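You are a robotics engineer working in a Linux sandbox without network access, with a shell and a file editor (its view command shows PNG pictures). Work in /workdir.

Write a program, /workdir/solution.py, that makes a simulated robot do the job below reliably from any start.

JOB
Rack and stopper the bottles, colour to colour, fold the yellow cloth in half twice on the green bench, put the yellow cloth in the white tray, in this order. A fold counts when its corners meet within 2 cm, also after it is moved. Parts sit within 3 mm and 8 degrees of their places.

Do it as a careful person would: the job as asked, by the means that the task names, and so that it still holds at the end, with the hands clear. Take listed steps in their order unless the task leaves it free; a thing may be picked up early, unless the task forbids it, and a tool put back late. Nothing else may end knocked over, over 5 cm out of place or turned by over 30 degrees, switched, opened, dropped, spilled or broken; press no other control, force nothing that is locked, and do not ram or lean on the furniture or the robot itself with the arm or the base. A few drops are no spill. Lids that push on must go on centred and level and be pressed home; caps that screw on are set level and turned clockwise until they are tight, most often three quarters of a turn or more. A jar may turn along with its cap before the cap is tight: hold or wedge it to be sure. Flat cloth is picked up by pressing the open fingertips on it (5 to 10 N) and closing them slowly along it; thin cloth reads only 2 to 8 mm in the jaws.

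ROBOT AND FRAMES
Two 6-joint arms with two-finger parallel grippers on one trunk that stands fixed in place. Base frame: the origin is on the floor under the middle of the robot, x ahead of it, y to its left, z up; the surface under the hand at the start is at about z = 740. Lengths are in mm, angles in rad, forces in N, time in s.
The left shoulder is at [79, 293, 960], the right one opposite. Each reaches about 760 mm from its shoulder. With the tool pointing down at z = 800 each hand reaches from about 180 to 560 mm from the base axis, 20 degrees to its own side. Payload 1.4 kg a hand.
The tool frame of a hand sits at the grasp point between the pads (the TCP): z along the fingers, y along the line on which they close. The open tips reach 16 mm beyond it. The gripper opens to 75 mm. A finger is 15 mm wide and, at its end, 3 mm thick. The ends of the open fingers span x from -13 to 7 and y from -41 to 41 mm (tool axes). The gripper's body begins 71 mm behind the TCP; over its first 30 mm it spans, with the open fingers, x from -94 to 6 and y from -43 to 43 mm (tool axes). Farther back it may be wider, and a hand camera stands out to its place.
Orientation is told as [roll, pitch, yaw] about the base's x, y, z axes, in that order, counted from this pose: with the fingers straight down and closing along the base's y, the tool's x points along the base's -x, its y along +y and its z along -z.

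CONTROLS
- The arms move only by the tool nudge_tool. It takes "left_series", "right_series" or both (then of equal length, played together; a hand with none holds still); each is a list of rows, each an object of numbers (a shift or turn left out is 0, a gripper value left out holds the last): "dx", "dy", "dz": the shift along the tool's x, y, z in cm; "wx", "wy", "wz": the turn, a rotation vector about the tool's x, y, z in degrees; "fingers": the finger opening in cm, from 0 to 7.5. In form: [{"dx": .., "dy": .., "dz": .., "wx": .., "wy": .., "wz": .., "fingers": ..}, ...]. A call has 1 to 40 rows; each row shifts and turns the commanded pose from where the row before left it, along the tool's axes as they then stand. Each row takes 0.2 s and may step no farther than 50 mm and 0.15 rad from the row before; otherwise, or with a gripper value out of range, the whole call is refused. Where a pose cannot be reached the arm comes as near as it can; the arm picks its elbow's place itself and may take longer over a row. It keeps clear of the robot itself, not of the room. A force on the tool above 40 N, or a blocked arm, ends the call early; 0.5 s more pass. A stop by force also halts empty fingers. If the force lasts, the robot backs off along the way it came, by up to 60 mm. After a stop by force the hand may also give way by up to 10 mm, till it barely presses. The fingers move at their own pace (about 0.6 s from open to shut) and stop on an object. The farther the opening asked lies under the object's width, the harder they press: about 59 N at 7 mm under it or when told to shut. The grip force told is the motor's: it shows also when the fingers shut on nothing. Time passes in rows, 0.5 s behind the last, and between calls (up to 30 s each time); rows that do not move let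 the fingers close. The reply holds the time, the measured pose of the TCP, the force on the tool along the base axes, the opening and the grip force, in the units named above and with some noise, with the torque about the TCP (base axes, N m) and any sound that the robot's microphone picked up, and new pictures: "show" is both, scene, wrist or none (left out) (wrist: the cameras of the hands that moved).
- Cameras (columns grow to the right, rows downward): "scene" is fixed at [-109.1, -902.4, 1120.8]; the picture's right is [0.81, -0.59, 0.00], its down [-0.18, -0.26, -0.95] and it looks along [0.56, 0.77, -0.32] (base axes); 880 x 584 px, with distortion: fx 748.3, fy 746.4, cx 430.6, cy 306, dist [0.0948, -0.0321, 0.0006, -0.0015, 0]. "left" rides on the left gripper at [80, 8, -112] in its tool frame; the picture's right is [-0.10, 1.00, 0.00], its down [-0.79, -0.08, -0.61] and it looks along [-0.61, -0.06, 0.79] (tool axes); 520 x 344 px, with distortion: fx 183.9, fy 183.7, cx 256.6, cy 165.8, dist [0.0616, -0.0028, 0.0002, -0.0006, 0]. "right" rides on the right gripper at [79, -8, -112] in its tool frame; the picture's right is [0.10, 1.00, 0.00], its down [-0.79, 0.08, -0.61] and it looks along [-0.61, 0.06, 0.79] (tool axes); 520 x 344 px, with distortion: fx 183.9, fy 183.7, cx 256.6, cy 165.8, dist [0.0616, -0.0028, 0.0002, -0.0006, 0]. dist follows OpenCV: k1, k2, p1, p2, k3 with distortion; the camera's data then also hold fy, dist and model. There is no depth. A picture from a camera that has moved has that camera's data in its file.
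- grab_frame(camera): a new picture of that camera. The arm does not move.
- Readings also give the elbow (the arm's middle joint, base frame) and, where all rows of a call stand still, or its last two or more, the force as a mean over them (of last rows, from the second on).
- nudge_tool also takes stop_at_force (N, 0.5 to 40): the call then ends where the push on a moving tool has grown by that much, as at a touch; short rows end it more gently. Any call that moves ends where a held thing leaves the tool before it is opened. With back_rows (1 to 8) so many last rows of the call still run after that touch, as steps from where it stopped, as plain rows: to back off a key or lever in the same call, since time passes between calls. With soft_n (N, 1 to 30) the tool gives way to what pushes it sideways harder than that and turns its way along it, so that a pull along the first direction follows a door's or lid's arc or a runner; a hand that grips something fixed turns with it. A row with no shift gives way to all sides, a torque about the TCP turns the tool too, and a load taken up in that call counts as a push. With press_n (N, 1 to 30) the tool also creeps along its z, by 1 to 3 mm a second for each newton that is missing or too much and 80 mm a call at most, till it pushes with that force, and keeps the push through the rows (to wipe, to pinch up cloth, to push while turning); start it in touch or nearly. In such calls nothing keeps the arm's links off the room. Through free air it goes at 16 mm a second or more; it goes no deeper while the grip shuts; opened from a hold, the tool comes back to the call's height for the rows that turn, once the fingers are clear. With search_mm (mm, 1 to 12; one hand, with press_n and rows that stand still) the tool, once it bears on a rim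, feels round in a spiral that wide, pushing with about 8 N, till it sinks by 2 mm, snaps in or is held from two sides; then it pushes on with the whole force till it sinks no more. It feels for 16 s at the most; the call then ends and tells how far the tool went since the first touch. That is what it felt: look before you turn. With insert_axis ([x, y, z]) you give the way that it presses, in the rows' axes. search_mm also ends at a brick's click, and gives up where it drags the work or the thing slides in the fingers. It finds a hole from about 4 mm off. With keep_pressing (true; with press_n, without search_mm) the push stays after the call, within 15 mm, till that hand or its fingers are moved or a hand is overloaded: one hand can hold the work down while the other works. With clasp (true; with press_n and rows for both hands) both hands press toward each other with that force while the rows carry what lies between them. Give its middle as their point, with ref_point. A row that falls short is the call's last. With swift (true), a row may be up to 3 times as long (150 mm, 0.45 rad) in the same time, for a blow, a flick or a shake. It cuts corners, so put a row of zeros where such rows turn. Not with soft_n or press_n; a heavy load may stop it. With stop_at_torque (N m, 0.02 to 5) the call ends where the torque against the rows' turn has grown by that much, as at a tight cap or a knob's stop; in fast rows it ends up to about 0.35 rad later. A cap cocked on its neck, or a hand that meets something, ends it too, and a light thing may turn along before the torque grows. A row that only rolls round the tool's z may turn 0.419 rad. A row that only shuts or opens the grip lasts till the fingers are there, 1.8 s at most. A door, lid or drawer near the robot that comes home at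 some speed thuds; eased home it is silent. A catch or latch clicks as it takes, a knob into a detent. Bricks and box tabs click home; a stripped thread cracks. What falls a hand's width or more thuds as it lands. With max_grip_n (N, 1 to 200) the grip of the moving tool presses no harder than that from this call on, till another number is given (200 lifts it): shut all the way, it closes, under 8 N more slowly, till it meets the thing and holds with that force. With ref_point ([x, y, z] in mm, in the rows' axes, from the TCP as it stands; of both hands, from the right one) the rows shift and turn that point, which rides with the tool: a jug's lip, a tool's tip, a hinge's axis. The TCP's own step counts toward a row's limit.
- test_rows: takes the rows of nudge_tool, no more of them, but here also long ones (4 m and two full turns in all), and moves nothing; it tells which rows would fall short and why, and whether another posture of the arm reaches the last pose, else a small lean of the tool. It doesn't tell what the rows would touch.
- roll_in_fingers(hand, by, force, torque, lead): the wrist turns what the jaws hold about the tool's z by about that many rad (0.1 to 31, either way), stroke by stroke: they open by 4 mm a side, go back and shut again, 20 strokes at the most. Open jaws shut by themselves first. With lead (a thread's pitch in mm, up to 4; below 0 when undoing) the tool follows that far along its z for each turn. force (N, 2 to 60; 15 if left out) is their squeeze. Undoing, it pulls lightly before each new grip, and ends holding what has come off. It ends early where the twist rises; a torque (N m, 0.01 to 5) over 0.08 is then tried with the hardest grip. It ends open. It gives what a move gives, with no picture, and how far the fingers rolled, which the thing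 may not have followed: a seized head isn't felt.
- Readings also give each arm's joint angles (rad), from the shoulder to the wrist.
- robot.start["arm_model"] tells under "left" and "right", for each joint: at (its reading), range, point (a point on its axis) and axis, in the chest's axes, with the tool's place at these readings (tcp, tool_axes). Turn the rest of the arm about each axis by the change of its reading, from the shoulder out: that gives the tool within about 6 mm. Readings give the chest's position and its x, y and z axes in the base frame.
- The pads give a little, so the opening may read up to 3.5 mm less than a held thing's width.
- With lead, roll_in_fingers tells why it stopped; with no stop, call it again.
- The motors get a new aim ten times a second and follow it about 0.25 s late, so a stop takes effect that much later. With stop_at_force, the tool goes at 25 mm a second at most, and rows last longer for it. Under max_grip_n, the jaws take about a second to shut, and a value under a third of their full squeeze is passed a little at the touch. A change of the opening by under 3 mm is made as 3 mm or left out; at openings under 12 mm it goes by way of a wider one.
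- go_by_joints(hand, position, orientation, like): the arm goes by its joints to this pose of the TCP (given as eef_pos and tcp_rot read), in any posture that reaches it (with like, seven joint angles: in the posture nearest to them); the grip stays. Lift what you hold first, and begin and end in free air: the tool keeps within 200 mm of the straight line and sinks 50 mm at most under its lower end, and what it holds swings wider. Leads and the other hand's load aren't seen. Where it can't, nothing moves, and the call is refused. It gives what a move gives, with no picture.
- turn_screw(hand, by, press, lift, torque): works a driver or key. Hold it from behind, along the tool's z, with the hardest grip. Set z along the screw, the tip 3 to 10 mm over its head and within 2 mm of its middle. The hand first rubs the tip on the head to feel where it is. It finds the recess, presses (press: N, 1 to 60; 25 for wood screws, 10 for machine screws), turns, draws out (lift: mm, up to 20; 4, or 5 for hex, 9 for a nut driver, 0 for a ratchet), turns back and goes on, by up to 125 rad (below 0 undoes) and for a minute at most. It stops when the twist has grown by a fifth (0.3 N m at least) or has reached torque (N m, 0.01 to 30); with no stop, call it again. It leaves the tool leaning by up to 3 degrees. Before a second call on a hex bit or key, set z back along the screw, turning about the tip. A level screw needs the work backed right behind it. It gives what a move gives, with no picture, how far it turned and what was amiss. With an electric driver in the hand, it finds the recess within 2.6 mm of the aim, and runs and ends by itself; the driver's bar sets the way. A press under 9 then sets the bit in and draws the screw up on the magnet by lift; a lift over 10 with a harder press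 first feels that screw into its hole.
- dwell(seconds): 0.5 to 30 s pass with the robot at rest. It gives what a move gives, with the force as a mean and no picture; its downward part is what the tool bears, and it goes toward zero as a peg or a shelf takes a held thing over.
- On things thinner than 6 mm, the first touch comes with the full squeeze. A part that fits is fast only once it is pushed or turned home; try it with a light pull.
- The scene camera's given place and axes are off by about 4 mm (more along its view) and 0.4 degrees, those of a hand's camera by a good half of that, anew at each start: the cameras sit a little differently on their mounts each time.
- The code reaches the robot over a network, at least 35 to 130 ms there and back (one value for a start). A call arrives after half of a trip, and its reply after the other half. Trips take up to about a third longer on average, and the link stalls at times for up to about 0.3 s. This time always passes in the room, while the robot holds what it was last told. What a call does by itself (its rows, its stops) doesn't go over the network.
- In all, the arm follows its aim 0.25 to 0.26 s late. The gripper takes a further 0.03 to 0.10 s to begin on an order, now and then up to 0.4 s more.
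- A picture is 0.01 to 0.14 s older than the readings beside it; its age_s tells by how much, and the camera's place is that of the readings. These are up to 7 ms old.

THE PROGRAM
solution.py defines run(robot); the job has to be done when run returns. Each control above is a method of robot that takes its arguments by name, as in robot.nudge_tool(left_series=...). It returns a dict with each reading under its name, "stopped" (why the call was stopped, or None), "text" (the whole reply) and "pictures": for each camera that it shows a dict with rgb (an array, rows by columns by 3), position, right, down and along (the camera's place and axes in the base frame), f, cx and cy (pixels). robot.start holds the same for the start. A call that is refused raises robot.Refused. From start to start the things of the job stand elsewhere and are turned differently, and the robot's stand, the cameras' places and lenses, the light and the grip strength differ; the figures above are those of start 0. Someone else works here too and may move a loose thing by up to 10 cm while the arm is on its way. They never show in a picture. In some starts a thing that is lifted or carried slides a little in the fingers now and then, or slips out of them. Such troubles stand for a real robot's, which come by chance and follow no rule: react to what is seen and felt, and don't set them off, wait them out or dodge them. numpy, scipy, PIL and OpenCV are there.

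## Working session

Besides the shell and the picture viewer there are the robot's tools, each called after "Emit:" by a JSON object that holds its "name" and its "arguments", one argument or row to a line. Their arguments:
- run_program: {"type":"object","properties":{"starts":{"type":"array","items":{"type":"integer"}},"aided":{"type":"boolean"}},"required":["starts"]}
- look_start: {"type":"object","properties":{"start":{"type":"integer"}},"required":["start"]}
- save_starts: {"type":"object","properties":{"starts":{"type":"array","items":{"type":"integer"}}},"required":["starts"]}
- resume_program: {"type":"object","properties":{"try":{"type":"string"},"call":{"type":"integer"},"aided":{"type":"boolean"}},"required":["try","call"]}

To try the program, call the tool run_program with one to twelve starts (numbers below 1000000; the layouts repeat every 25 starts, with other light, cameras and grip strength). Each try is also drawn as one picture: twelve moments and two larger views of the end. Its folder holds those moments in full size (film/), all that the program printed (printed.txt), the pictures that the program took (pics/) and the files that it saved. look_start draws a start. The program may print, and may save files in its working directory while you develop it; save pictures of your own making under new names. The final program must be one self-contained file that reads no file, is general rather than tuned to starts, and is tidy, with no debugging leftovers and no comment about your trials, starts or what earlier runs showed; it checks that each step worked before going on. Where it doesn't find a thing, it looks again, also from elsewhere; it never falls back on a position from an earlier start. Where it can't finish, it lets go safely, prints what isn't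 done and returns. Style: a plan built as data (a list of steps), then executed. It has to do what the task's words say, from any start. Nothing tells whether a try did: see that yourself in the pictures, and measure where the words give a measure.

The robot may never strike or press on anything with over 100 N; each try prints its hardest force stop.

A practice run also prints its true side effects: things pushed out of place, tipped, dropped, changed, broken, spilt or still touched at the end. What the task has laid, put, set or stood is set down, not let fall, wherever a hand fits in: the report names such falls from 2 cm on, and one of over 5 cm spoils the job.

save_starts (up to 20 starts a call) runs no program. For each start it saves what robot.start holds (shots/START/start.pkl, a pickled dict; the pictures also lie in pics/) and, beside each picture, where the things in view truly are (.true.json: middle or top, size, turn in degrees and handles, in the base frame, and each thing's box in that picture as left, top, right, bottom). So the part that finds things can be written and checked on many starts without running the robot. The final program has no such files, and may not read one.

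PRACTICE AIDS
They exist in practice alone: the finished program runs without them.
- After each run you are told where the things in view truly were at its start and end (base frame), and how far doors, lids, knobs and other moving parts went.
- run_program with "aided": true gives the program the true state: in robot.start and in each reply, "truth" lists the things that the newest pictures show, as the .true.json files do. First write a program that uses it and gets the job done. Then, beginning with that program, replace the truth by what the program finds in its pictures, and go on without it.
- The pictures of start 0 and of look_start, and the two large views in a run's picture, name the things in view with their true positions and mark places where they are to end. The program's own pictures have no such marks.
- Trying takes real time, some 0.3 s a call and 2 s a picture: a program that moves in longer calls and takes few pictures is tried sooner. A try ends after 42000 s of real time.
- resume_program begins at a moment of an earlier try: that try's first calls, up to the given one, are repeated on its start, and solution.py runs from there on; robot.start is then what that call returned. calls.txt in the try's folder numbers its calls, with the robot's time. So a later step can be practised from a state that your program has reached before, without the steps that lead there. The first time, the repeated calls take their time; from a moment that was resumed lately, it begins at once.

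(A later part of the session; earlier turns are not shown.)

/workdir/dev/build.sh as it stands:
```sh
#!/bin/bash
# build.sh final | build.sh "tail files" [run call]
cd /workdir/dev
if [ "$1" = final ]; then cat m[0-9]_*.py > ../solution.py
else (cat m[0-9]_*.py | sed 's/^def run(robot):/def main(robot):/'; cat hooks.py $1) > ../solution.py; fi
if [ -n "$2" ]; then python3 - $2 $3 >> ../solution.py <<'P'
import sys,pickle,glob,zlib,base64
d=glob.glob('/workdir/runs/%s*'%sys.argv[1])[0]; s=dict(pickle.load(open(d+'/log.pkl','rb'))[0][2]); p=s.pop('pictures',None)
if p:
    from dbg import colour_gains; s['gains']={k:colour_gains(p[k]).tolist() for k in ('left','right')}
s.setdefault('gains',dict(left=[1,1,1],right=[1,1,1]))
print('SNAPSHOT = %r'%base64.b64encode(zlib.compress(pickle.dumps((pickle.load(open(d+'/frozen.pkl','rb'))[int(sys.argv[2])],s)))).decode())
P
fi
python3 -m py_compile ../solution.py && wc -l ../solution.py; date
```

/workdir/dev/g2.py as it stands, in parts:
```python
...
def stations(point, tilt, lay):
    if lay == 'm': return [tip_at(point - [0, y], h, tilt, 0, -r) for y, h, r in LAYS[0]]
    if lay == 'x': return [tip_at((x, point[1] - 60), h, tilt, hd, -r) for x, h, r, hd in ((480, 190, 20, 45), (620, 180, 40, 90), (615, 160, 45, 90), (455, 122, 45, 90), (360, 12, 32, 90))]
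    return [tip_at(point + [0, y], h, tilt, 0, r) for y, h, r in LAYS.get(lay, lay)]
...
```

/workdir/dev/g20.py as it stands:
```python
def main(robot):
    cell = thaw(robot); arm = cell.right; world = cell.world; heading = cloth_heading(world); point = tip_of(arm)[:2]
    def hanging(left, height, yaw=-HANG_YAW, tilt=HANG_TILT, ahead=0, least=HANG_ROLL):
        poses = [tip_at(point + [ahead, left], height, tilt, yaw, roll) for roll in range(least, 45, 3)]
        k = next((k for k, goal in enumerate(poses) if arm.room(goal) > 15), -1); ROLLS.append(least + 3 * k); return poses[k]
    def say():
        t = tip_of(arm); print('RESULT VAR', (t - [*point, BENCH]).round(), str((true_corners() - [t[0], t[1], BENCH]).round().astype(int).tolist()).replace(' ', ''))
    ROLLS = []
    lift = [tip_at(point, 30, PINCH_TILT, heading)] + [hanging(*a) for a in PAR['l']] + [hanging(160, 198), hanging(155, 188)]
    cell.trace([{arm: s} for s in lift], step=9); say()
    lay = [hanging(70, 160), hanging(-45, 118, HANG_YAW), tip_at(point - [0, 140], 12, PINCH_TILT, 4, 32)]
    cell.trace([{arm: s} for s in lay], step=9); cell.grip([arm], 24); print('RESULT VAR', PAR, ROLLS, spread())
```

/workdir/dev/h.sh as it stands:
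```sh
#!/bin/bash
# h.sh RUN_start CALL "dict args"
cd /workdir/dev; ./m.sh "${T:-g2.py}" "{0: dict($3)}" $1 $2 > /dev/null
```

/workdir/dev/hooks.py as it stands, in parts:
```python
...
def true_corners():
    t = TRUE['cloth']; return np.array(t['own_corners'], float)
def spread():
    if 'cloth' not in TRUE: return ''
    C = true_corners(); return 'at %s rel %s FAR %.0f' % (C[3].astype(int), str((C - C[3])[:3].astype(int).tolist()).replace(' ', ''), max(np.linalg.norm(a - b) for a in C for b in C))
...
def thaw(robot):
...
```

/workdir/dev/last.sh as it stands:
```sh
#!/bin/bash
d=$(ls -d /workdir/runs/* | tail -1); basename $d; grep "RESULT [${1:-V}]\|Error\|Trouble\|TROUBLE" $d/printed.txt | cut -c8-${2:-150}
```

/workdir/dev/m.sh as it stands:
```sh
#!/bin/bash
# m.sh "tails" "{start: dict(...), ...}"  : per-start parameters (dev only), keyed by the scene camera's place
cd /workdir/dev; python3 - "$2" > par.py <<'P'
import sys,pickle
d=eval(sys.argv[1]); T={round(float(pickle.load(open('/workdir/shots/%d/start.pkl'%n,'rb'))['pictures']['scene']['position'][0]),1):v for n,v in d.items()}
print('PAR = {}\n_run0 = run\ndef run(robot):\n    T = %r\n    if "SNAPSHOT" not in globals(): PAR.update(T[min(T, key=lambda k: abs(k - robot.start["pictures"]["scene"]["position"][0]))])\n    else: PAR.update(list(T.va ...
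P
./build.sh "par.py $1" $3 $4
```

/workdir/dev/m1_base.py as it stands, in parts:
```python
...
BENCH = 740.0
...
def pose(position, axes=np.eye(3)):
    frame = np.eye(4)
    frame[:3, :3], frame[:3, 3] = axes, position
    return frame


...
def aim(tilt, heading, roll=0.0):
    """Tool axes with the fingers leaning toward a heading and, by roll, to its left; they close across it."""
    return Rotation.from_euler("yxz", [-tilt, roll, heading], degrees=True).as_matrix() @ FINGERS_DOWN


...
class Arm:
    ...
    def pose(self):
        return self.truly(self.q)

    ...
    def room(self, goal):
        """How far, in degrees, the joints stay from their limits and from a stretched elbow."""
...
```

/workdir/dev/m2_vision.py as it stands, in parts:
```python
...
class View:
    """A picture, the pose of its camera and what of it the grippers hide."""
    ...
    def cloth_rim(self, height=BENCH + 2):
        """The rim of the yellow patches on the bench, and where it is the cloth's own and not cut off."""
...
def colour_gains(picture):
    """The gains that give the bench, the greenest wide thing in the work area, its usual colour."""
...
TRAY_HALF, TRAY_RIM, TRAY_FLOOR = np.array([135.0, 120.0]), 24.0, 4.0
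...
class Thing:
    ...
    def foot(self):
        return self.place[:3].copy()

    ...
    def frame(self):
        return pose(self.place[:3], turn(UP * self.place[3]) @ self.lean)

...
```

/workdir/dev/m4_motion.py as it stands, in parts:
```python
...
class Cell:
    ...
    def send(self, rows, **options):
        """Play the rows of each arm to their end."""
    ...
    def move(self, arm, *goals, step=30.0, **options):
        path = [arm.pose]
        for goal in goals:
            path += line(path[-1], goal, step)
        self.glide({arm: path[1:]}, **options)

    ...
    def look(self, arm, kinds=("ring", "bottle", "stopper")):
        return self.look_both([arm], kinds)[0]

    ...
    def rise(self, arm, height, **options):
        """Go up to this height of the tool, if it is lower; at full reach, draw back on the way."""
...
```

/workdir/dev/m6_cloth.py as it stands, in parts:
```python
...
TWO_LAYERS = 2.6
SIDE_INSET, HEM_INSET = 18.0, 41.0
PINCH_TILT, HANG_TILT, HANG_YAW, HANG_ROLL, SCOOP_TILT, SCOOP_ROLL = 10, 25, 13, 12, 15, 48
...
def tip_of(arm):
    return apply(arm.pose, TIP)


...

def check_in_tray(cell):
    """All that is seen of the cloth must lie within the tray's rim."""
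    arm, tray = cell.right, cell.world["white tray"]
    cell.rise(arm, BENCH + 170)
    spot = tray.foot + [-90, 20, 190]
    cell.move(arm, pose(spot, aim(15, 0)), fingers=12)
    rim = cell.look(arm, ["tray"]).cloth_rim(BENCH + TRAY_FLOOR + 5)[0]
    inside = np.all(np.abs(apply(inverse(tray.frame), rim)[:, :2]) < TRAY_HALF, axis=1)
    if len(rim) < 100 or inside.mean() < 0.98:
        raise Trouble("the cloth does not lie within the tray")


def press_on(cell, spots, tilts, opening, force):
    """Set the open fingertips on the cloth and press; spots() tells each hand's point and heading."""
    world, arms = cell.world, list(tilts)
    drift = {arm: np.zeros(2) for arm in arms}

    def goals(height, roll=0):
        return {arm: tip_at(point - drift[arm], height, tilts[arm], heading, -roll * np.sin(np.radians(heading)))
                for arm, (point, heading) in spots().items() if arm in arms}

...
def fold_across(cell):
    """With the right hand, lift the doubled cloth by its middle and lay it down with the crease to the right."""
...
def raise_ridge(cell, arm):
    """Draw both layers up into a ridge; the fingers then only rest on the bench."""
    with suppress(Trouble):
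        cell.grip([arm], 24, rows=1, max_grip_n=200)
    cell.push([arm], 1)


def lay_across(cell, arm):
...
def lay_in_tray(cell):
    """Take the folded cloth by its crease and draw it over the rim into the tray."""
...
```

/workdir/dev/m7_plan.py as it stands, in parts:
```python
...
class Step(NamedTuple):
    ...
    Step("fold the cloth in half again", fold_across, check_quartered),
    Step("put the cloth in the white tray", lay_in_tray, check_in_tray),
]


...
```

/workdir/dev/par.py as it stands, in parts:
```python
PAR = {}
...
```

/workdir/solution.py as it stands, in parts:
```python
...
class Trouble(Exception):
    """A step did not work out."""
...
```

```bash
cd /workdir/dev; ls ../runs | tail -3
cat > g21.py <<'P'
def main(robot):
    cell = thaw(robot); arm = cell.right; world = cell.world
    globals().update(PAR)
    _trace0 = cell.trace
    def trace(stations, step=10.0, **o):
        if len(stations) == 5:
            _trace0(stations[:1], step); cell.send({arm: [{}]}, show='wrist'); cv2.imwrite('low.png', np.asarray(cell.reply['pictures']['right']['rgb'])[..., ::-1]); stations = stations[1:]
        _trace0(stations, step, **o)
        t = tip_of(arm); print('RESULT VAR', (t - [0, 0, BENCH]).round(), arm.width, str((true_corners() - [t[0], t[1], BENCH]).round().astype(int).tolist()).replace(' ', ''))
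    cell.trace = trace
    if PAR.get('whole'): fold_across(cell)
    else: raise_ridge(cell, arm); lay_across(cell, arm)
    print('RESULT VAR', PAR, spread())
P
T=g21.py ./h.sh 145_start414 72 "v=0"
```

```text
147_start414
148_start414
149_start414
```

Emit:
{"name": "resume_program", "arguments": {
  "try": "145_start414",
  "call": 72,
  "aided": true
}}

```text
start 414: the program ran to its end; ended at 161 s after 11 calls; force stops 0; side effects: none; picture: runs/150_start414/film.png
truly, at the start (base frame, mm): bottle rack middle [440.0, 160.0, 753.0], turned -90.0 degrees; red density bottle middle [626.0, 81.0, 783.0], turned -91.0 degrees; red stopper middle [557.0, 154.0, 765.0], turned -91.0 degrees; blue density bottle middle [627.0, 225.0, 783.0], turned -91.0 degrees; blue stopper middle [556.0, 82.0, 765.0], turned -91.0 degrees; black density bottle middle [627.0, 153.0, 783.0], turned -91.0 degrees; black stopper middle [557.0, 226.0, 765.0], turned -91.0 degrees; yellow cloth middle [514.0, -160.0, 741.0], its own corners [[367.0, -326.0, 741.0], [664.0, -329.0, 742.0], [662.0, 10.0, 741.0], [364.0, 6.0, 746.0]], 100% lying open; green bench top [520.0, -160.0, 740.0], turned -90.0 degrees; cloth tray top [510.0, -490.0, 744.0], turned -90.0 degrees
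truly, at the end (base frame, mm): bottle rack middle [440.0, 160.0, 753.0], turned -90.0 degrees; red density bottle middle [626.0, 81.0, 783.0], turned -91.0 degrees; red stopper middle [557.0, 154.0, 765.0], turned -91.0 degrees; blue density bottle middle [627.0, 225.0, 783.0], turned -91.0 degrees; blue stopper middle [556.0, 82.0, 765.0], turned -91.0 degrees; black density bottle middle [627.0, 153.0, 783.0], turned -91.0 degrees; black stopper middle [557.0, 226.0, 765.0], turned -91.0 degrees; yellow cloth middle [372.0, -219.0, 747.0], its own corners [[445.0, -176.0, 741.0], [410.0, -215.0, 741.0], [458.0, -163.0, 758.0], [414.0, -142.0, 741.0]], 25% lying open; green bench top [520.0, -160.0, 740.0], turned -90.0 degrees; cloth tray top [510.0, -490.0, 744.0], turned -90.0 degrees; white tray middle [510.0, -490.0, 752.0], turned -90.0 degrees; density bottle leaflet middle [796.0, -161.0, 873.0], turned -89.0 degrees
```

```bash
cd /workdir/dev; ./last.sh Vips 220; T=g21.py ./h.sh 145_start414 60 "whole=1,HEM_INSET=39"; sed -n 58,62p ../runs/145_start414/calls.txt; grep "^#59 \|^#60 " ../runs/145_start414/printed.txt | cut -c1-120
```

```text
150_start414
inset [[37.0, -167.0], [41.0, -170.0], [45.0, 169.0], [41.0, 169.0]]
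stage 22.0 [0.3 2.  0.2] [[7, 19], [7, 20], [6, -18], [6, -17]]
pinch 2 [[0]] 4.0 10 true [[8, 22], [9, 24], [6, -20], [7, -19]]
VAR [386.  -4. 187.] 3.8 [[80,-55,62],[79,-65,64],[74,-32,58],[49,-2,33]]
VAR [ 385. -299.   14.] 4.0 [[60,123,1],[25,84,1],[72,136,19],[28,155,1]]
VAR {'v': 0} at [ 414 -142  741] rel [[31,-34,0],[-4,-73,0],[44,-21,17]] FAR 73
58 107.0 s nudge_tool
59 108.6 s nudge_tool
60 109.4 s nudge_tool
61 112.0 s nudge_tool
62 114.0 s nudge_tool
#59 109s move<find_cloth:1597<check_halved:1636 R[ 272.2 -156.4  931.9] t21 w12.4 F[ 3.  0. -1.] 
#60 109s look_both<look:1079<find_cloth:1598 R[ 271.9 -156.4  931.8] t21 w12.4 F[2. 1. 1.] 
```

Emit:
{"name": "resume_program", "arguments": {
  "try": "145_start414",
  "call": 60,
  "aided": true
}}

```text
start 414: the program ran to its end; ended at 160 s after 23 calls; force stops 0; side effects: none; picture: runs/151_start414/film.png
truly, at the start (base frame, mm): bottle rack middle [440.0, 160.0, 753.0], turned -90.0 degrees; red density bottle middle [626.0, 81.0, 783.0], turned -91.0 degrees; red stopper middle [557.0, 154.0, 765.0], turned -91.0 degrees; blue density bottle middle [627.0, 225.0, 783.0], turned -91.0 degrees; blue stopper middle [556.0, 82.0, 765.0], turned -91.0 degrees; black density bottle middle [627.0, 153.0, 783.0], turned -91.0 degrees; black stopper middle [557.0, 226.0, 765.0], turned -91.0 degrees; yellow cloth middle [514.0, -160.0, 741.0], its own corners [[367.0, -326.0, 741.0], [664.0, -329.0, 742.0], [662.0, 10.0, 741.0], [364.0, 6.0, 746.0]], 100% lying open; green bench top [520.0, -160.0, 740.0], turned -90.0 degrees; cloth tray top [510.0, -490.0, 744.0], turned -90.0 degrees
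truly, at the end (base frame, mm): bottle rack middle [440.0, 160.0, 753.0], turned -90.0 degrees; red density bottle middle [626.0, 81.0, 783.0], turned -91.0 degrees; red stopper middle [557.0, 154.0, 765.0], turned -91.0 degrees; blue density bottle middle [627.0, 225.0, 783.0], turned -91.0 degrees; blue stopper middle [556.0, 82.0, 765.0], turned -91.0 degrees; black density bottle middle [627.0, 153.0, 783.0], turned -91.0 degrees; black stopper middle [557.0, 226.0, 765.0], turned -91.0 degrees; yellow cloth middle [385.0, -221.0, 744.0], its own corners [[479.0, -177.0, 742.0], [482.0, -180.0, 741.0], [480.0, -169.0, 745.0], [479.0, -171.0, 743.0]], 27% lying open; green bench top [520.0, -160.0, 740.0], turned -90.0 degrees; cloth tray top [510.0, -490.0, 744.0], turned -90.0 degrees; white tray middle [510.0, -490.0, 752.0], turned -90.0 degrees; density bottle leaflet middle [796.0, -161.0, 873.0], turned -89.0 degrees
```

```bash
cd /workdir/dev; ./last.sh Vips 220
```

```text
151_start414
inset [[35.0, -166.0], [39.0, -169.0], [43.0, 170.0], [39.0, 171.0]]
stage 22.0 [1.  1.5 0.6] [[8, 20], [9, 20], [7, -18], [7, -18]]
pinch 2 [[0]] 4.4 10 true [[9, 21], [10, 23], [8, -21], [8, -21]]
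VAR [387.  -4. 187.] 4.2 [[87,-50,63],[86,-56,65],[93,-45,70],[85,-47,62]]
VAR [ 388. -301.   12.] 4.2 [[91,124,2],[94,121,1],[92,131,5],[91,129,3]]
VAR {'whole': 1, 'HEM_INSET': 39} at [ 479 -171  743] rel [[0,-6,-1],[3,-9,-2],[1,2,2]] FAR 12
```

```bash
cd /workdir/dev; sed -i 's/SIDE_INSET, HEM_INSET = 18.0, 41.0/SIDE_INSET, HEM_INSET = 18.0, 39.0/' m6_cloth.py
sed -n '/def cloth_rim/,/^    def [a-z_]*(/p' m2_vision.py | head -40; cd ../runs; python3 - <<'P'
import cv2,numpy as np,glob
L=['145_start414','137_start16','135_start276','130_start180','145_start412','145_start417','145_start418','137_start15','137_start20','137_start22','145_start419','135_start275']
ims=[]
for d in L:
    f=sorted(glob.glob(d+'/pics/*_right.png'))
    I=cv2.imread(f[-1])[0:200,130:390] if f else np.zeros((200,260,3),np.uint8)
    I=cv2.resize(I,None,fx=1.5,fy=1.5,interpolation=cv2.INTER_CUBIC); cv2.putText(I,d,(2,14),0,0.5,(0,0,200),2); ims.append(I)
cv2.imwrite('/workdir/pics/b.png',np.vstack([np.hstack(ims[k:k+4]) for k in range(0,12,4)]))
P
```

```text
    def cloth_rim(self, height=BENCH + 2):
        """The rim of the yellow patches on the bench, and where it is the cloth's own and not cut off."""
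        patch = cv2.morphologyEx(((self.shares["yellow"] > 0.5) & (self.hidden == 0)).astype(np.uint8),
                                 cv2.MORPH_OPEN, np.ones((2, 2)))
        blind = cv2.dilate(self.hidden, np.ones((7, 7)), borderValue=1)
        points, own = [np.zeros((0, 3))], [np.zeros(0, bool)]
        for contour in cv2.findContours(patch, cv2.RETR_EXTERNAL, cv2.CHAIN_APPROX_NONE)[0]:
            if cv2.contourArea(contour) > 150:
                rim = self.on_plane(contour[:, 0], height)
                if np.mean(in_work_area(rim)) > 0.8:
                    points.append(rim)
                    own.append(blind[contour[:, 0, 1], contour[:, 0, 0]] == 0)
        return np.vstack(points), np.concatenate(own)

    def cloth_corner(self, rim, own, diagonal):
```

View /workdir/pics/b.png

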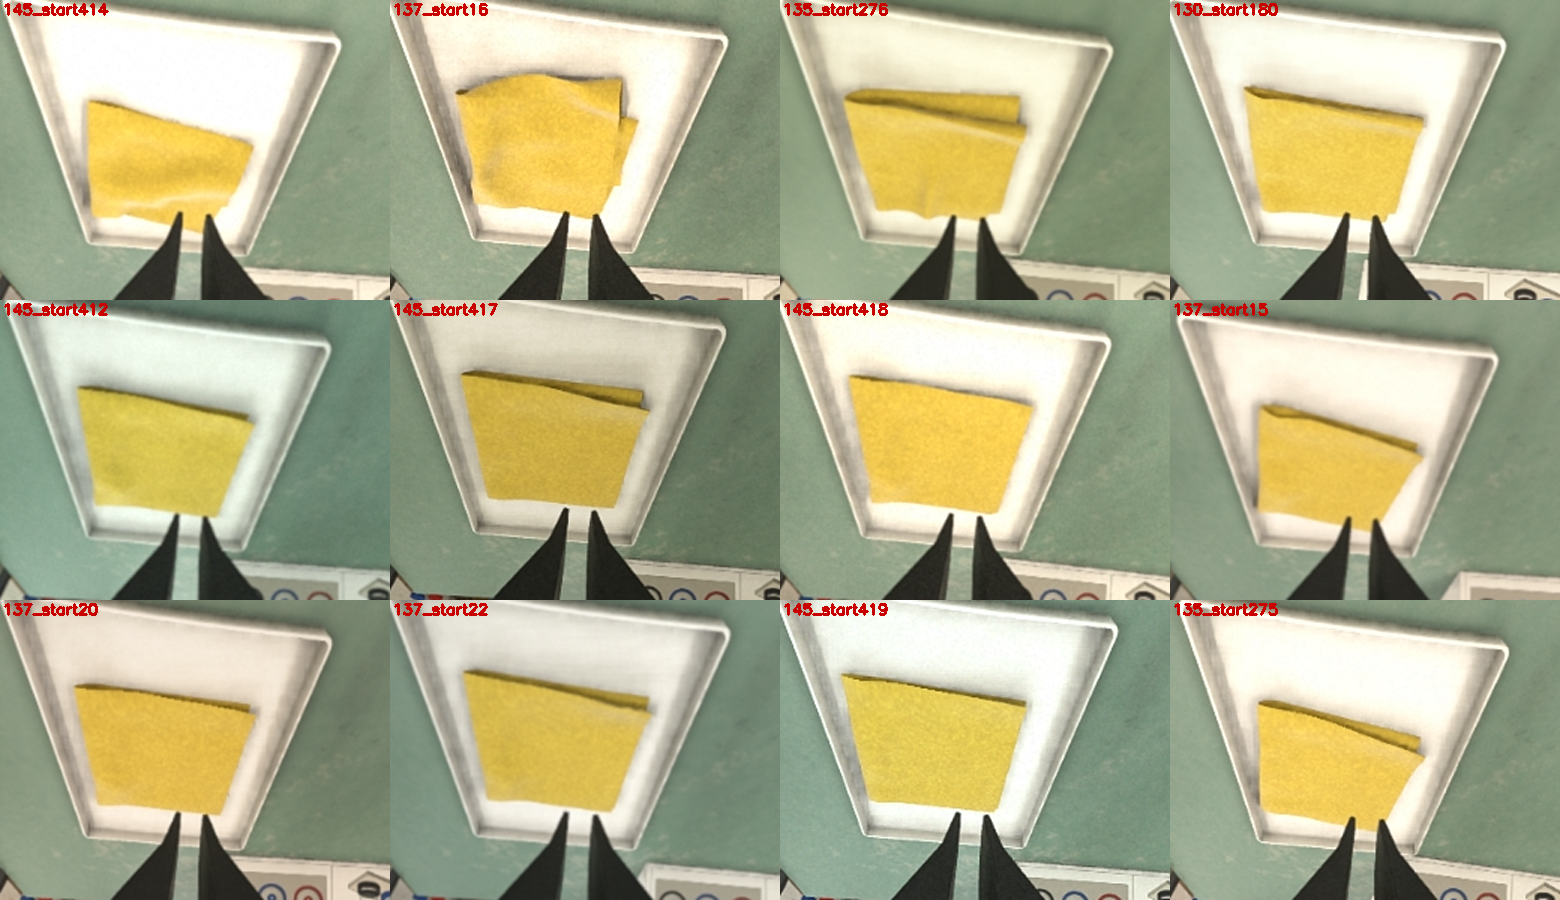

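```bash
cd /workdir/dev; sed -n '/^class View/,/def cloth_rim/p' m2_vision.py | head -60; sed -n '/    def observe/,/return view/p' m3_world.py | head -40; cat dbg.py | head -30
```

```text
class View:
    """A picture, the pose of its camera and what of it the grippers hide."""

    def __init__(self, picture, gains=1.0):
        axes = np.column_stack([picture["right"], picture["down"], picture["along"]])
        self.given = pose(picture["position"], Rotation.from_matrix(axes).as_matrix())
        self.camera = self.given
        self.focal = np.array([picture["f"], picture.get("fy", picture["f"])])
        self.centre = np.array([picture["cx"], picture["cy"]])
        self.distortion = np.array(picture.get("dist", np.zeros(5)), float)
        self.rgb = self.balanced(np.asarray(picture["rgb"]), gains)
        self.hidden = np.zeros(self.rgb.shape[:2], np.uint8)
        red, green, blue = cv2.GaussianBlur(self.rgb, (0, 0), 0.6).transpose(2, 0, 1)
        total = red + green + blue + 30
        self.shares = {
            "red": ramp((red - np.maximum(green, blue) - abs(green - blue)) / total, 0.05, 0.13),
            "blue": ramp((blue - np.maximum(red, green)) / total, 0.025, 0.08),
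            "yellow": ramp((np.minimum(red, green) - blue) / total, 0.07, 0.13) * (red > 0.95 * green),
        }
        plain = 1 - np.maximum(self.shares["red"], self.shares["blue"])
        self.shares["black"] = ramp(np.maximum(np.maximum(red, green), blue), 95, 73) * plain
        self.shares["green"] = ramp((green - np.maximum(red, blue)) / total, 0.005, 0.02)
        self.shares["white"] = (ramp((green - red) / total, 0.038, 0.018) * ramp(green, 70, 100)
                                * plain * (1 - self.shares["yellow"]))
        self.shares["glass"] = (ramp((blue - red) / total, -0.002, 0.008) * ramp(green, 100, 130)
                                * plain * (1 - self.shares["green"]))

    @staticmethod
    def balanced(rgb, gains):
        """The picture with its brightness and colour cast set by the green bench; what is overexposed stays white."""
        red, green, blue = (rgb * gains).transpose(2, 0, 1)
        bench = (green > 1.09 * red) & (green > 1.03 * blue) & (green > 70)
        if bench.mean() > 0.02:
            gains = np.clip(BENCH_COLOUR / np.median(rgb[bench], axis=0), 0.7 * gains, 1.45 * gains)
        return np.minimum(rgb * gains, 250 * np.min(gains)).astype(np.float32)

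    @property
    def eye(self):
        return self.camera[:3, 3]

    def project(self, points, camera=None):
        camera = self.camera if camera is None else camera
        local = (np.asarray(points, float) - camera[:3, 3]) @ camera[:3, :3]
        depth = np.maximum(local[..., 2], 1.0)
        x, y = local[..., 0] / depth, local[..., 1] / depth
        k1, k2, p1, p2, k3 = self.distortion
        square = np.minimum(x * x + y * y, 4.0)
        radial = 1 + square * (k1 + square * (k2 + square * k3))
        return np.stack([x * radial + 2 * p1 * x * y + p2 * (square + 2 * x * x),
                         y * radial + 2 * p2 * x * y + p1 * (square + 2 * y * y)], -1) * self.focal + self.centre

    def rays(self, pixels):
        matrix = np.array([[self.focal[0], 0, self.centre[0]], [0, self.focal[1], self.centre[1]], [0, 0, 1]])
        flat = cv2.undistortPoints(np.asarray(pixels, float).reshape(-1, 1, 2), matrix, self.distortion)
        return np.c_[flat.reshape(-1, 2), np.ones(len(flat))] @ self.camera[:3, :3].T

    def on_plane(self, pixels, height):
        rays = self.rays(pixels)
        return self.eye + rays * ((height - self.eye[2]) / np.minimum(rays[:, 2], -1e-3))[:, None]

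    def observe(self, arm, picture, kinds=("ring", "bottle", "stopper")):
        """Take in a picture of this arm's camera and return its view."""
        self.age(arm)
        view = View(picture, self.gains[arm])
        if arm not in self.mounted and arm.width > 70:
            self.find_mount(arm, view)
        view.camera = self.camera(arm, view)
        view.hide_gripper(arm.pose, arm.width)
        for other in self.arms.values():
            if other is not arm:
                view.hide_gripper(other.pose, other.width, 6)
        camera_slopes = self.slopes(arm, lambda error: self.camera(arm, view, error))
        sighted = {}
        for thing in self.things.values():
            thing.seen = False
            place = self.sight(view, thing, camera_slopes) if thing.kind in kinds and not thing.held else None
            if place is not None:
                level = np.array([[0, 0, thing.LEVEL[thing.kind]]] * 2)
                sighted[thing] = level, view.project(level @ thing.lean.T + place[:3]), np.eye(2)
        prior, cover = self.state.copy(), self.cover
        for reaches in ((0, 0), (0, 0), (3, 9), (2, 5), (1.5, 3), (1.5, 2)):
            rows = []
            for thing, rough in sighted.items():
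                reach = reaches[thing.kind == "tray"]
                marks = self.marks(view, thing, reach) if reach else rough
                thing.seen = marks is not None
                if thing.seen:
                    slopes, misses = self.linearise(view, camera_slopes, thing, *marks)
                    noise = self.EDGE_NOISE * np.hypot(1, 4 * misses / reach) if reach else np.full(2, 1.5)
                    rows.append((slopes, misses, noise * (1.5 if thing.kind == "tray" else 1)))
            if not rows:
                self.state[:], cover = prior, self.cover
                break
            slopes, misses, noise = (np.concatenate(part) for part in zip(*rows))
            cover = self.correct(prior, slopes, misses, noise)
            view.camera = self.camera(arm, view)
        self.cover = cover
        view.camera = self.camera(arm, view)
        for thing in sighted:
            thing.sightings += thing.seen
import sys,pickle,glob,os,time,json
sys.path.insert(0,'/workdir/dev')
for f in sorted(glob.glob('/workdir/dev/m[0-9]_*.py')): exec(compile(open(f).read(),f,'exec'))
np.set_printoptions(suppress=True,linewidth=200,precision=2)
def overlay(world,view,Z=2,extra=()):
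    I=cv2.resize(np.clip(view.rgb,0,255).astype(np.uint8),None,fx=Z,fy=Z,interpolation=cv2.INTER_CUBIC)
    px=lambda q:tuple(np.clip((q+.5)*Z-.5,-9999,9999).round().astype(int))
    cs,_=cv2.findContours(cv2.resize(view.hidden,None,fx=Z,fy=Z,interpolation=cv2.INTER_NEAREST),cv2.RETR_LIST,cv2.CHAIN_APPROX_NONE); cv2.drawContours(I,cs,-1,(0,200,200),1)
    for t in world.things.values():
        if t.known and not t.held:
            P,_=world.outline(view,t)
            for q in view.project(P): cv2.circle(I,px(q),1,(0,255,0) if t.seen else (255,0,255),-1)
    for a in world.arms.values():
        if a.load:
            P,_=world.outline(view,a.load.thing,a.pose@a.load.frame)
            for q in view.project(P): cv2.circle(I,px(q),1,(255,255,0),-1)
    for c in world.corners:
        if c.known: cv2.circle(I,px(view.project(c.foot)),4,(255,0,0) if c.seen else (255,0,255),1)
    for P in extra:
        for q in view.project(P): cv2.circle(I,px(q),2,(255,0,0),-1)
    return I
def sheet(ims,cols,name='/workdir/pics/a.png'):
    h=max(i.shape[0] for i in ims); w=max(i.shape[1] for i in ims); rows=(len(ims)+cols-1)//cols
    S=np.zeros((h*rows,w*cols,3),np.uint8)
    for k,i in enumerate(ims): S[k//cols*h:k//cols*h+i.shape[0],k%cols*w:k%cols*w+i.shape[1]]=i
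    cv2.imwrite(name,S[...,::-1])
def truthmap(tr):
    T={t['name']:t for t in tr}; out={}
    for i,c in enumerate(['black','blue','red']):
        if 'bottle rack' in T: out[c+' ring']=np.array(T['bottle rack']['centre'][:2])+[5,(i-1)*72]
```

```bash
cd /workdir/dev; cat > t_sq.py <<'P'
from dbg import *
import re
out=[]
for r in ('129','130','135','137','145'):
  for d in sorted(glob.glob('/workdir/runs/%s_*'%r)):
    f=sorted(glob.glob(d+'/pics/*_right.png'))
    if not f: continue
    j=json.load(open(f[-1][:-4]+'.json')); j=j.get('camera',j); j['rgb']=cv2.imread(f[-1])[...,::-1]
    p0=dict(j); p0['rgb']=cv2.imread(f[0])[...,::-1]
    v=View(j,colour_gains(p0)); rim=v.cloth_rim(BENCH+TRAY_FLOOR+5)[0][:,:2].astype(np.float32)
    if len(rim)<50: continue
    _,(a,b),_=cv2.minAreaRect(rim); A=cv2.contourArea(rim)
    hull=cv2.convexHull(rim)
    m=re.search(r'RESULT end.*FAR (\d+)',open(d+'/printed.txt').read())
    out.append((A/a/b,A/cv2.contourArea(hull),min(a,b),max(a,b),d.split('/')[-1],m and m[1]))
for o in sorted(out)[:22]+sorted(out)[-3:]: print('%.3f %.3f %.0f %.0f %s %s'%o)
print(len(out))
P
python3 t_sq.py
```

```text
0.778 0.836 302 346 135_start280 None
0.838 0.940 183 187 137_start16 None
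0.840 0.888 283 335 130_start164 None
0.876 0.932 155 172 145_start414 66
0.877 0.949 179 181 135_start276 36
0.884 0.951 147 177 129_start153 15
0.886 0.945 164 174 145_start421 8
0.888 0.957 169 178 145_start416 8
0.892 0.928 294 336 129_start150 None
0.898 0.950 150 169 137_start20 None
0.900 0.948 148 173 135_start289 8
0.902 0.962 156 177 130_start182 None
0.904 0.961 149 179 135_start275 16
0.905 0.960 143 169 130_start150 None
0.907 0.966 148 176 129_start158 15
0.908 0.956 144 172 135_start278 8
0.908 0.957 164 179 137_start15 None
0.910 0.958 154 173 135_start284 15
0.910 0.956 164 180 130_start180 None
0.910 0.951 181 186 130_start186 None
0.911 0.957 171 179 135_start279 14
0.912 0.962 158 173 137_start21 None
0.944 0.971 167 182 145_start419 10
0.946 0.959 152 168 145_start418 12
0.950 0.972 145 168 145_start420 6
58
```

```bash
cd /workdir/dev; cat > g22.py <<'P'
def main(robot):
    cell = thaw(robot); arm = cell.right; tray = cell.world['white tray']
    if PAR.get('lay'): lay_in_tray(cell); cell.rise(arm, BENCH + 170)
    for k, (back, left, height, tilt) in enumerate(((0, 0, 190, 0), (0, 0, 170, 5), (-10, 0, 170, 10), (-25, 0, 190, 12))):
        goal = pose(tray.foot + [-back, left, height], aim(tilt, 0)); room = arm.room(goal)
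        if room > 8:
            cell.move(arm, goal, fingers=75); v = cell.look(arm, ['tray']); rim, own = v.cloth_rim(BENCH + TRAY_FLOOR + 5); rim = rim[:, :2].astype(np.float32)
            a, b = cv2.minAreaRect(rim)[1]
            print('RESULT VAR', k, 'fill %.3f size %.0f %.0f own %.2f' % (cv2.contourArea(rim) / a / b, min(a, b), max(a, b), own.mean()), spread()[-7:])
        else: print('RESULT VAR', k, 'room', round(room))
P
tail -n1 ../runs/145_start414/calls.txt ../runs/135_start276/calls.txt ../runs/145_start421/calls.txt ../runs/144_start403/calls.txt | grep -v "^$"; T=g22.py ./h.sh 145_start414 117 "v=0"
```

```text
==> ../runs/145_start414/calls.txt <==
117 220.4 s nudge_tool
==> ../runs/135_start276/calls.txt <==
396 661.7 s nudge_tool
==> ../runs/145_start421/calls.txt <==
105 208.1 s nudge_tool
==> ../runs/144_start403/calls.txt <==
88 165.9 s nudge_tool
```

Emit:
{"name": "resume_program", "arguments": {
  "try": "145_start414",
  "call": 117,
  "aided": true
}}

```text
start 414: the program ran to its end; ended at 220 s after 0 calls; force stops 0; side effects: none; picture: runs/152_start414/film.png
truly, at the start (base frame, mm): bottle rack middle [440.0, 160.0, 753.0], turned -90.0 degrees; red density bottle middle [626.0, 81.0, 783.0], turned -91.0 degrees; red stopper middle [557.0, 154.0, 765.0], turned -91.0 degrees; blue density bottle middle [627.0, 225.0, 783.0], turned -91.0 degrees; blue stopper middle [556.0, 82.0, 765.0], turned -91.0 degrees; black density bottle middle [627.0, 153.0, 783.0], turned -91.0 degrees; black stopper middle [557.0, 226.0, 765.0], turned -91.0 degrees; yellow cloth middle [514.0, -160.0, 741.0], its own corners [[367.0, -326.0, 741.0], [664.0, -329.0, 742.0], [662.0, 10.0, 741.0], [364.0, 6.0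, 746.0]], 100% lying open; green bench top [520.0, -160.0, 740.0], turned -90.0 degrees; cloth tray top [510.0, -490.0, 744.0], turned -90.0 degrees
truly, at the end (base frame, mm): bottle rack middle [440.0, 160.0, 753.0], turned -90.0 degrees; red density bottle middle [626.0, 81.0, 783.0], turned -91.0 degrees; red stopper middle [557.0, 154.0, 765.0], turned -91.0 degrees; blue density bottle middle [627.0, 225.0, 783.0], turned -91.0 degrees; blue stopper middle [556.0, 82.0, 765.0], turned -91.0 degrees; black density bottle middle [627.0, 153.0, 783.0], turned -91.0 degrees; black stopper middle [557.0, 226.0, 765.0], turned -91.0 degrees; yellow cloth middle [529.0, -500.0, 750.0], its own corners [[620.0, -441.0, 746.0], [623.0, -443.0, 745.0], [607.0, -435.0, 748.0], [562.0, -417.0, 748.0]], 26% lying open; green bench top [520.0, -160.0, 740.0], turned -90.0 degrees; cloth tray top [510.0, -490.0, 744.0], turned -90.0 degrees; white tray middle [510.0, -490.0, 752.0], turned -90.0 degrees
```

```bash
cd /workdir/dev; ./last.sh V 220; T=g22.py ./h.sh 145_start421 105 "v=0"
```

```text
152_start414
VAR 0 room -61
VAR 1 room -34
VAR 2 room -15
VAR 3 room -16
```

Emit:
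{"name": "resume_program", "arguments": {
  "try": "145_start421",
  "call": 105,
  "aided": true
}}

```text
start 421: the program ran to its end; ended at 216 s after 6 calls; force stops 0; side effects: none; picture: runs/153_start421/film.png
truly, at the start (base frame, mm): bottle rack middle [440.0, 260.0, 753.0], turned -90.0 degrees; red density bottle middle [633.0, 180.0, 783.0], turned -94.0 degrees; red stopper middle [568.0, 257.0, 765.0], turned -94.0 degrees; blue density bottle middle [644.0, 324.0, 783.0], turned -94.0 degrees; blue stopper middle [563.0, 186.0, 765.0], turned -94.0 degrees; black density bottle middle [638.0, 252.0, 783.0], turned -94.0 degrees; black stopper middle [574.0, 329.0, 765.0], turned -94.0 degrees; yellow cloth middle [514.0, -60.0, 741.0], its own corners [[367.0, -226.0, 741.0], [664.0, -229.0, 742.0], [662.0, 110.0, 741.0], [364.0, 106.0, 746.0]], 100% lying open; green bench top [520.0, -60.0, 740.0], turned -90.0 degrees; cloth tray top [510.0, -390.0, 744.0], turned -90.0 degrees
truly, at the end (base frame, mm): bottle rack middle [440.0, 260.0, 753.0], turned -90.0 degrees; red density bottle middle [633.0, 180.0, 783.0], turned -94.0 degrees; red stopper middle [568.0, 257.0, 765.0], turned -94.0 degrees; blue density bottle middle [644.0, 324.0, 783.0], turned -94.0 degrees; blue stopper middle [563.0, 186.0, 765.0], turned -94.0 degrees; black density bottle middle [638.0, 252.0, 783.0], turned -94.0 degrees; black stopper middle [574.0, 329.0, 765.0], turned -94.0 degrees; yellow cloth middle [513.0, -396.0, 748.0], its own corners [[587.0, -321.0, 746.0], [591.0, -323.0, 745.0], [587.0, -318.0, 749.0], [586.0, -318.0, 747.0]], 26% lying open; green bench top [520.0, -60.0, 740.0], turned -90.0 degrees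; cloth tray top [510.0, -390.0, 744.0], turned -90.0 degrees; white tray middle [510.0, -390.0, 752.0], turned -90.0 degrees; density bottle leaflet middle [806.0, -68.0, 873.0], turned -89.0 degrees
```

```bash
cd /workdir/dev; ./last.sh V 220
```

```text
153_start421
VAR 0 room -37
VAR 1 fill 0.928 size 157 172 own 0.94 ] FAR 8
VAR 2 fill 0.886 size 144 177 own 0.65 ] FAR 8
VAR 3 fill 0.888 size 120 174 own 0.64 ] FAR 8
```

```bash
cd /workdir/dev; cat > t_sq.py <<'P'
from dbg import *
import re
out=[]
for r in ('129','130','135','137','145'):
  for d in sorted(glob.glob('/workdir/runs/%s_*'%r)):
    f=sorted(glob.glob(d+'/pics/*_right.png'))
    if not f: continue
    j=json.load(open(f[-1][:-4]+'.json')); j=j.get('camera',j); j['rgb']=cv2.imread(f[-1])[...,::-1]
    p0=dict(j); p0['rgb']=cv2.imread(f[0])[...,::-1]
    v=View(j,colour_gains(p0)); v.hidden=cv2.morphologyEx((v.shares['black']>0.5).astype(np.uint8),cv2.MORPH_OPEN,np.ones((2,2))); v.hidden[:120]=0
    rim,own=v.cloth_rim(BENCH+TRAY_FLOOR+5); rim=rim[:,:2].astype(np.float32)
    if len(rim)<50: continue
    box=cv2.minAreaRect(rim); a,b=box[1]; A=cv2.contourArea(rim)
    if a>250: continue
    hull=cv2.convexHull(rim); notch=max(cv2.pointPolygonTest(hull,p.tolist(),True) for p in rim[own])
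    B=cv2.boxPoints(box); dev=np.array([cv2.pointPolygonTest(B,p.tolist(),True) for p in rim[own]])
    m=re.search(r'RESULT end.*FAR (\d+)',open(d+'/printed.txt').read())
    out.append((notch,A/a/b,dev.max(),np.percentile(dev,95),d.split('/')[-1],m and m[1]))
for o in sorted(out,reverse=True)[:12]: print('notch %.1f fill %.3f dev %.0f p95 %.0f %s %s'%o)
print(len(out)); print([(round(o[2]),o[4],o[5]) for o in sorted(out,key=lambda o:-o[2])[:9]])
P
python3 t_sq.py
```

```text
notch 15.0 fill 0.871 dev 17 p95 13 145_start414 66
notch 12.9 fill 0.886 dev 16 p95 15 145_start421 8
notch 11.6 fill 0.840 dev 27 p95 21 137_start16 None
notch 10.8 fill 0.888 dev 16 p95 15 145_start416 8
notch 10.5 fill 0.888 dev 17 p95 13 135_start276 36
notch 9.8 fill 0.922 dev 14 p95 12 145_start422 7
notch 9.4 fill 0.901 dev 18 p95 13 130_start150 None
notch 9.4 fill 0.910 dev 13 p95 9 130_start186 None
notch 9.3 fill 0.919 dev 9 p95 8 130_start181 None
notch 9.3 fill 0.922 dev 13 p95 11 137_start19 None
notch 8.9 fill 0.934 dev 9 p95 7 129_start151 6
notch 8.7 fill 0.905 dev 10 p95 8 137_start15 None
55
[(27, '137_start16', None), (18, '130_start150', None), (17, '135_start276', '36'), (17, '145_start414', '66'), (16, '145_start416', '8'), (16, '145_start421', '8'), (16, '129_start153', '15'), (14, '145_start422', '7'), (14, '135_start278', '8')]
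```

```bash
cd /workdir/dev; cp m7_plan.py old/m7_137.py; python3 - <<'P'
p='m6_cloth.py'; s=open(p).read()
a=s.index('def check_in_tray(cell):'); b=s.index('def press_on(')
s=s[:a]+'''def look_into_tray(cell):
    """Note the rim of what is seen of the cloth in and round the tray."""
    arm, tray = cell.right, cell.world["white tray"]
    cell.rise(arm, BENCH + 170)
    cell.move(arm, pose(tray.foot + [-90, 20, 190], aim(15, 0)), fingers=12)
    cell.world.cloth_rim = cell.look(arm, ["tray"]).cloth_rim(BENCH + TRAY_FLOOR + 5)[0][:, :2]


def check_in_tray(cell):
    """All that is seen of the cloth must lie within the tray's rim."""
    look_into_tray(cell)
    rim, tray = cell.world.cloth_rim, cell.world["white tray"]
    inside = np.all(np.abs((rim - tray.foot[:2]) @ tray.frame[:2, :2]) < TRAY_HALF, axis=1)
    if len(rim) < 100 or inside.mean() < 0.98:
        raise Trouble("the cloth does not lie within the tray")


def check_square(cell):
    """Layers that have slid far apart leave the cloth's outline short of a rectangle."""
    rim = cell.world.cloth_rim.astype(np.float32)
    if len(rim) < 100 or cv2.contourArea(rim) < 0.87 * np.prod(cv2.minAreaRect(rim)[1]):
        raise Trouble("the layers do not lie square on each other")


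'''+s[b:]
open(p,'w').write(s)
p='m7_plan.py'; s=open(p).read()
s=s.replace('''    Step("put the cloth in the white tray", lay_in_tray, check_in_tray),
''','''    Step("put the cloth in the white tray", lay_in_tray, check_in_tray),
    Step("make sure that the folds have held", look_into_tray, check_square, tries=2),
''')
open(p,'w').write(s)
P
grep -n "def frame" -A4 m2_vision.py m3_world.py | head -14; ./build.sh final; awk 'length>120' ../solution.py | wc -l; python3 -m pyflakes ../solution.py 2>&1 | head -3; diff old/final_137.py ../solution.py | grep -c '^[<>]'; cp ../solution.py old/final_154.py
```

```text
m2_vision.py:208:    def frame(self):
m2_vision.py-209-        return pose(self.place[:3], turn(UP * self.place[3]) @ self.lean)
m2_vision.py-210-
m2_vision.py-211-    def underside(self, frame):
m2_vision.py-212-        """The height of its lowest point in this frame."""
1946 ../solution.py
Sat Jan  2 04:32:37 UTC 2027
0
python3.13: No module named pyflakes
33
```

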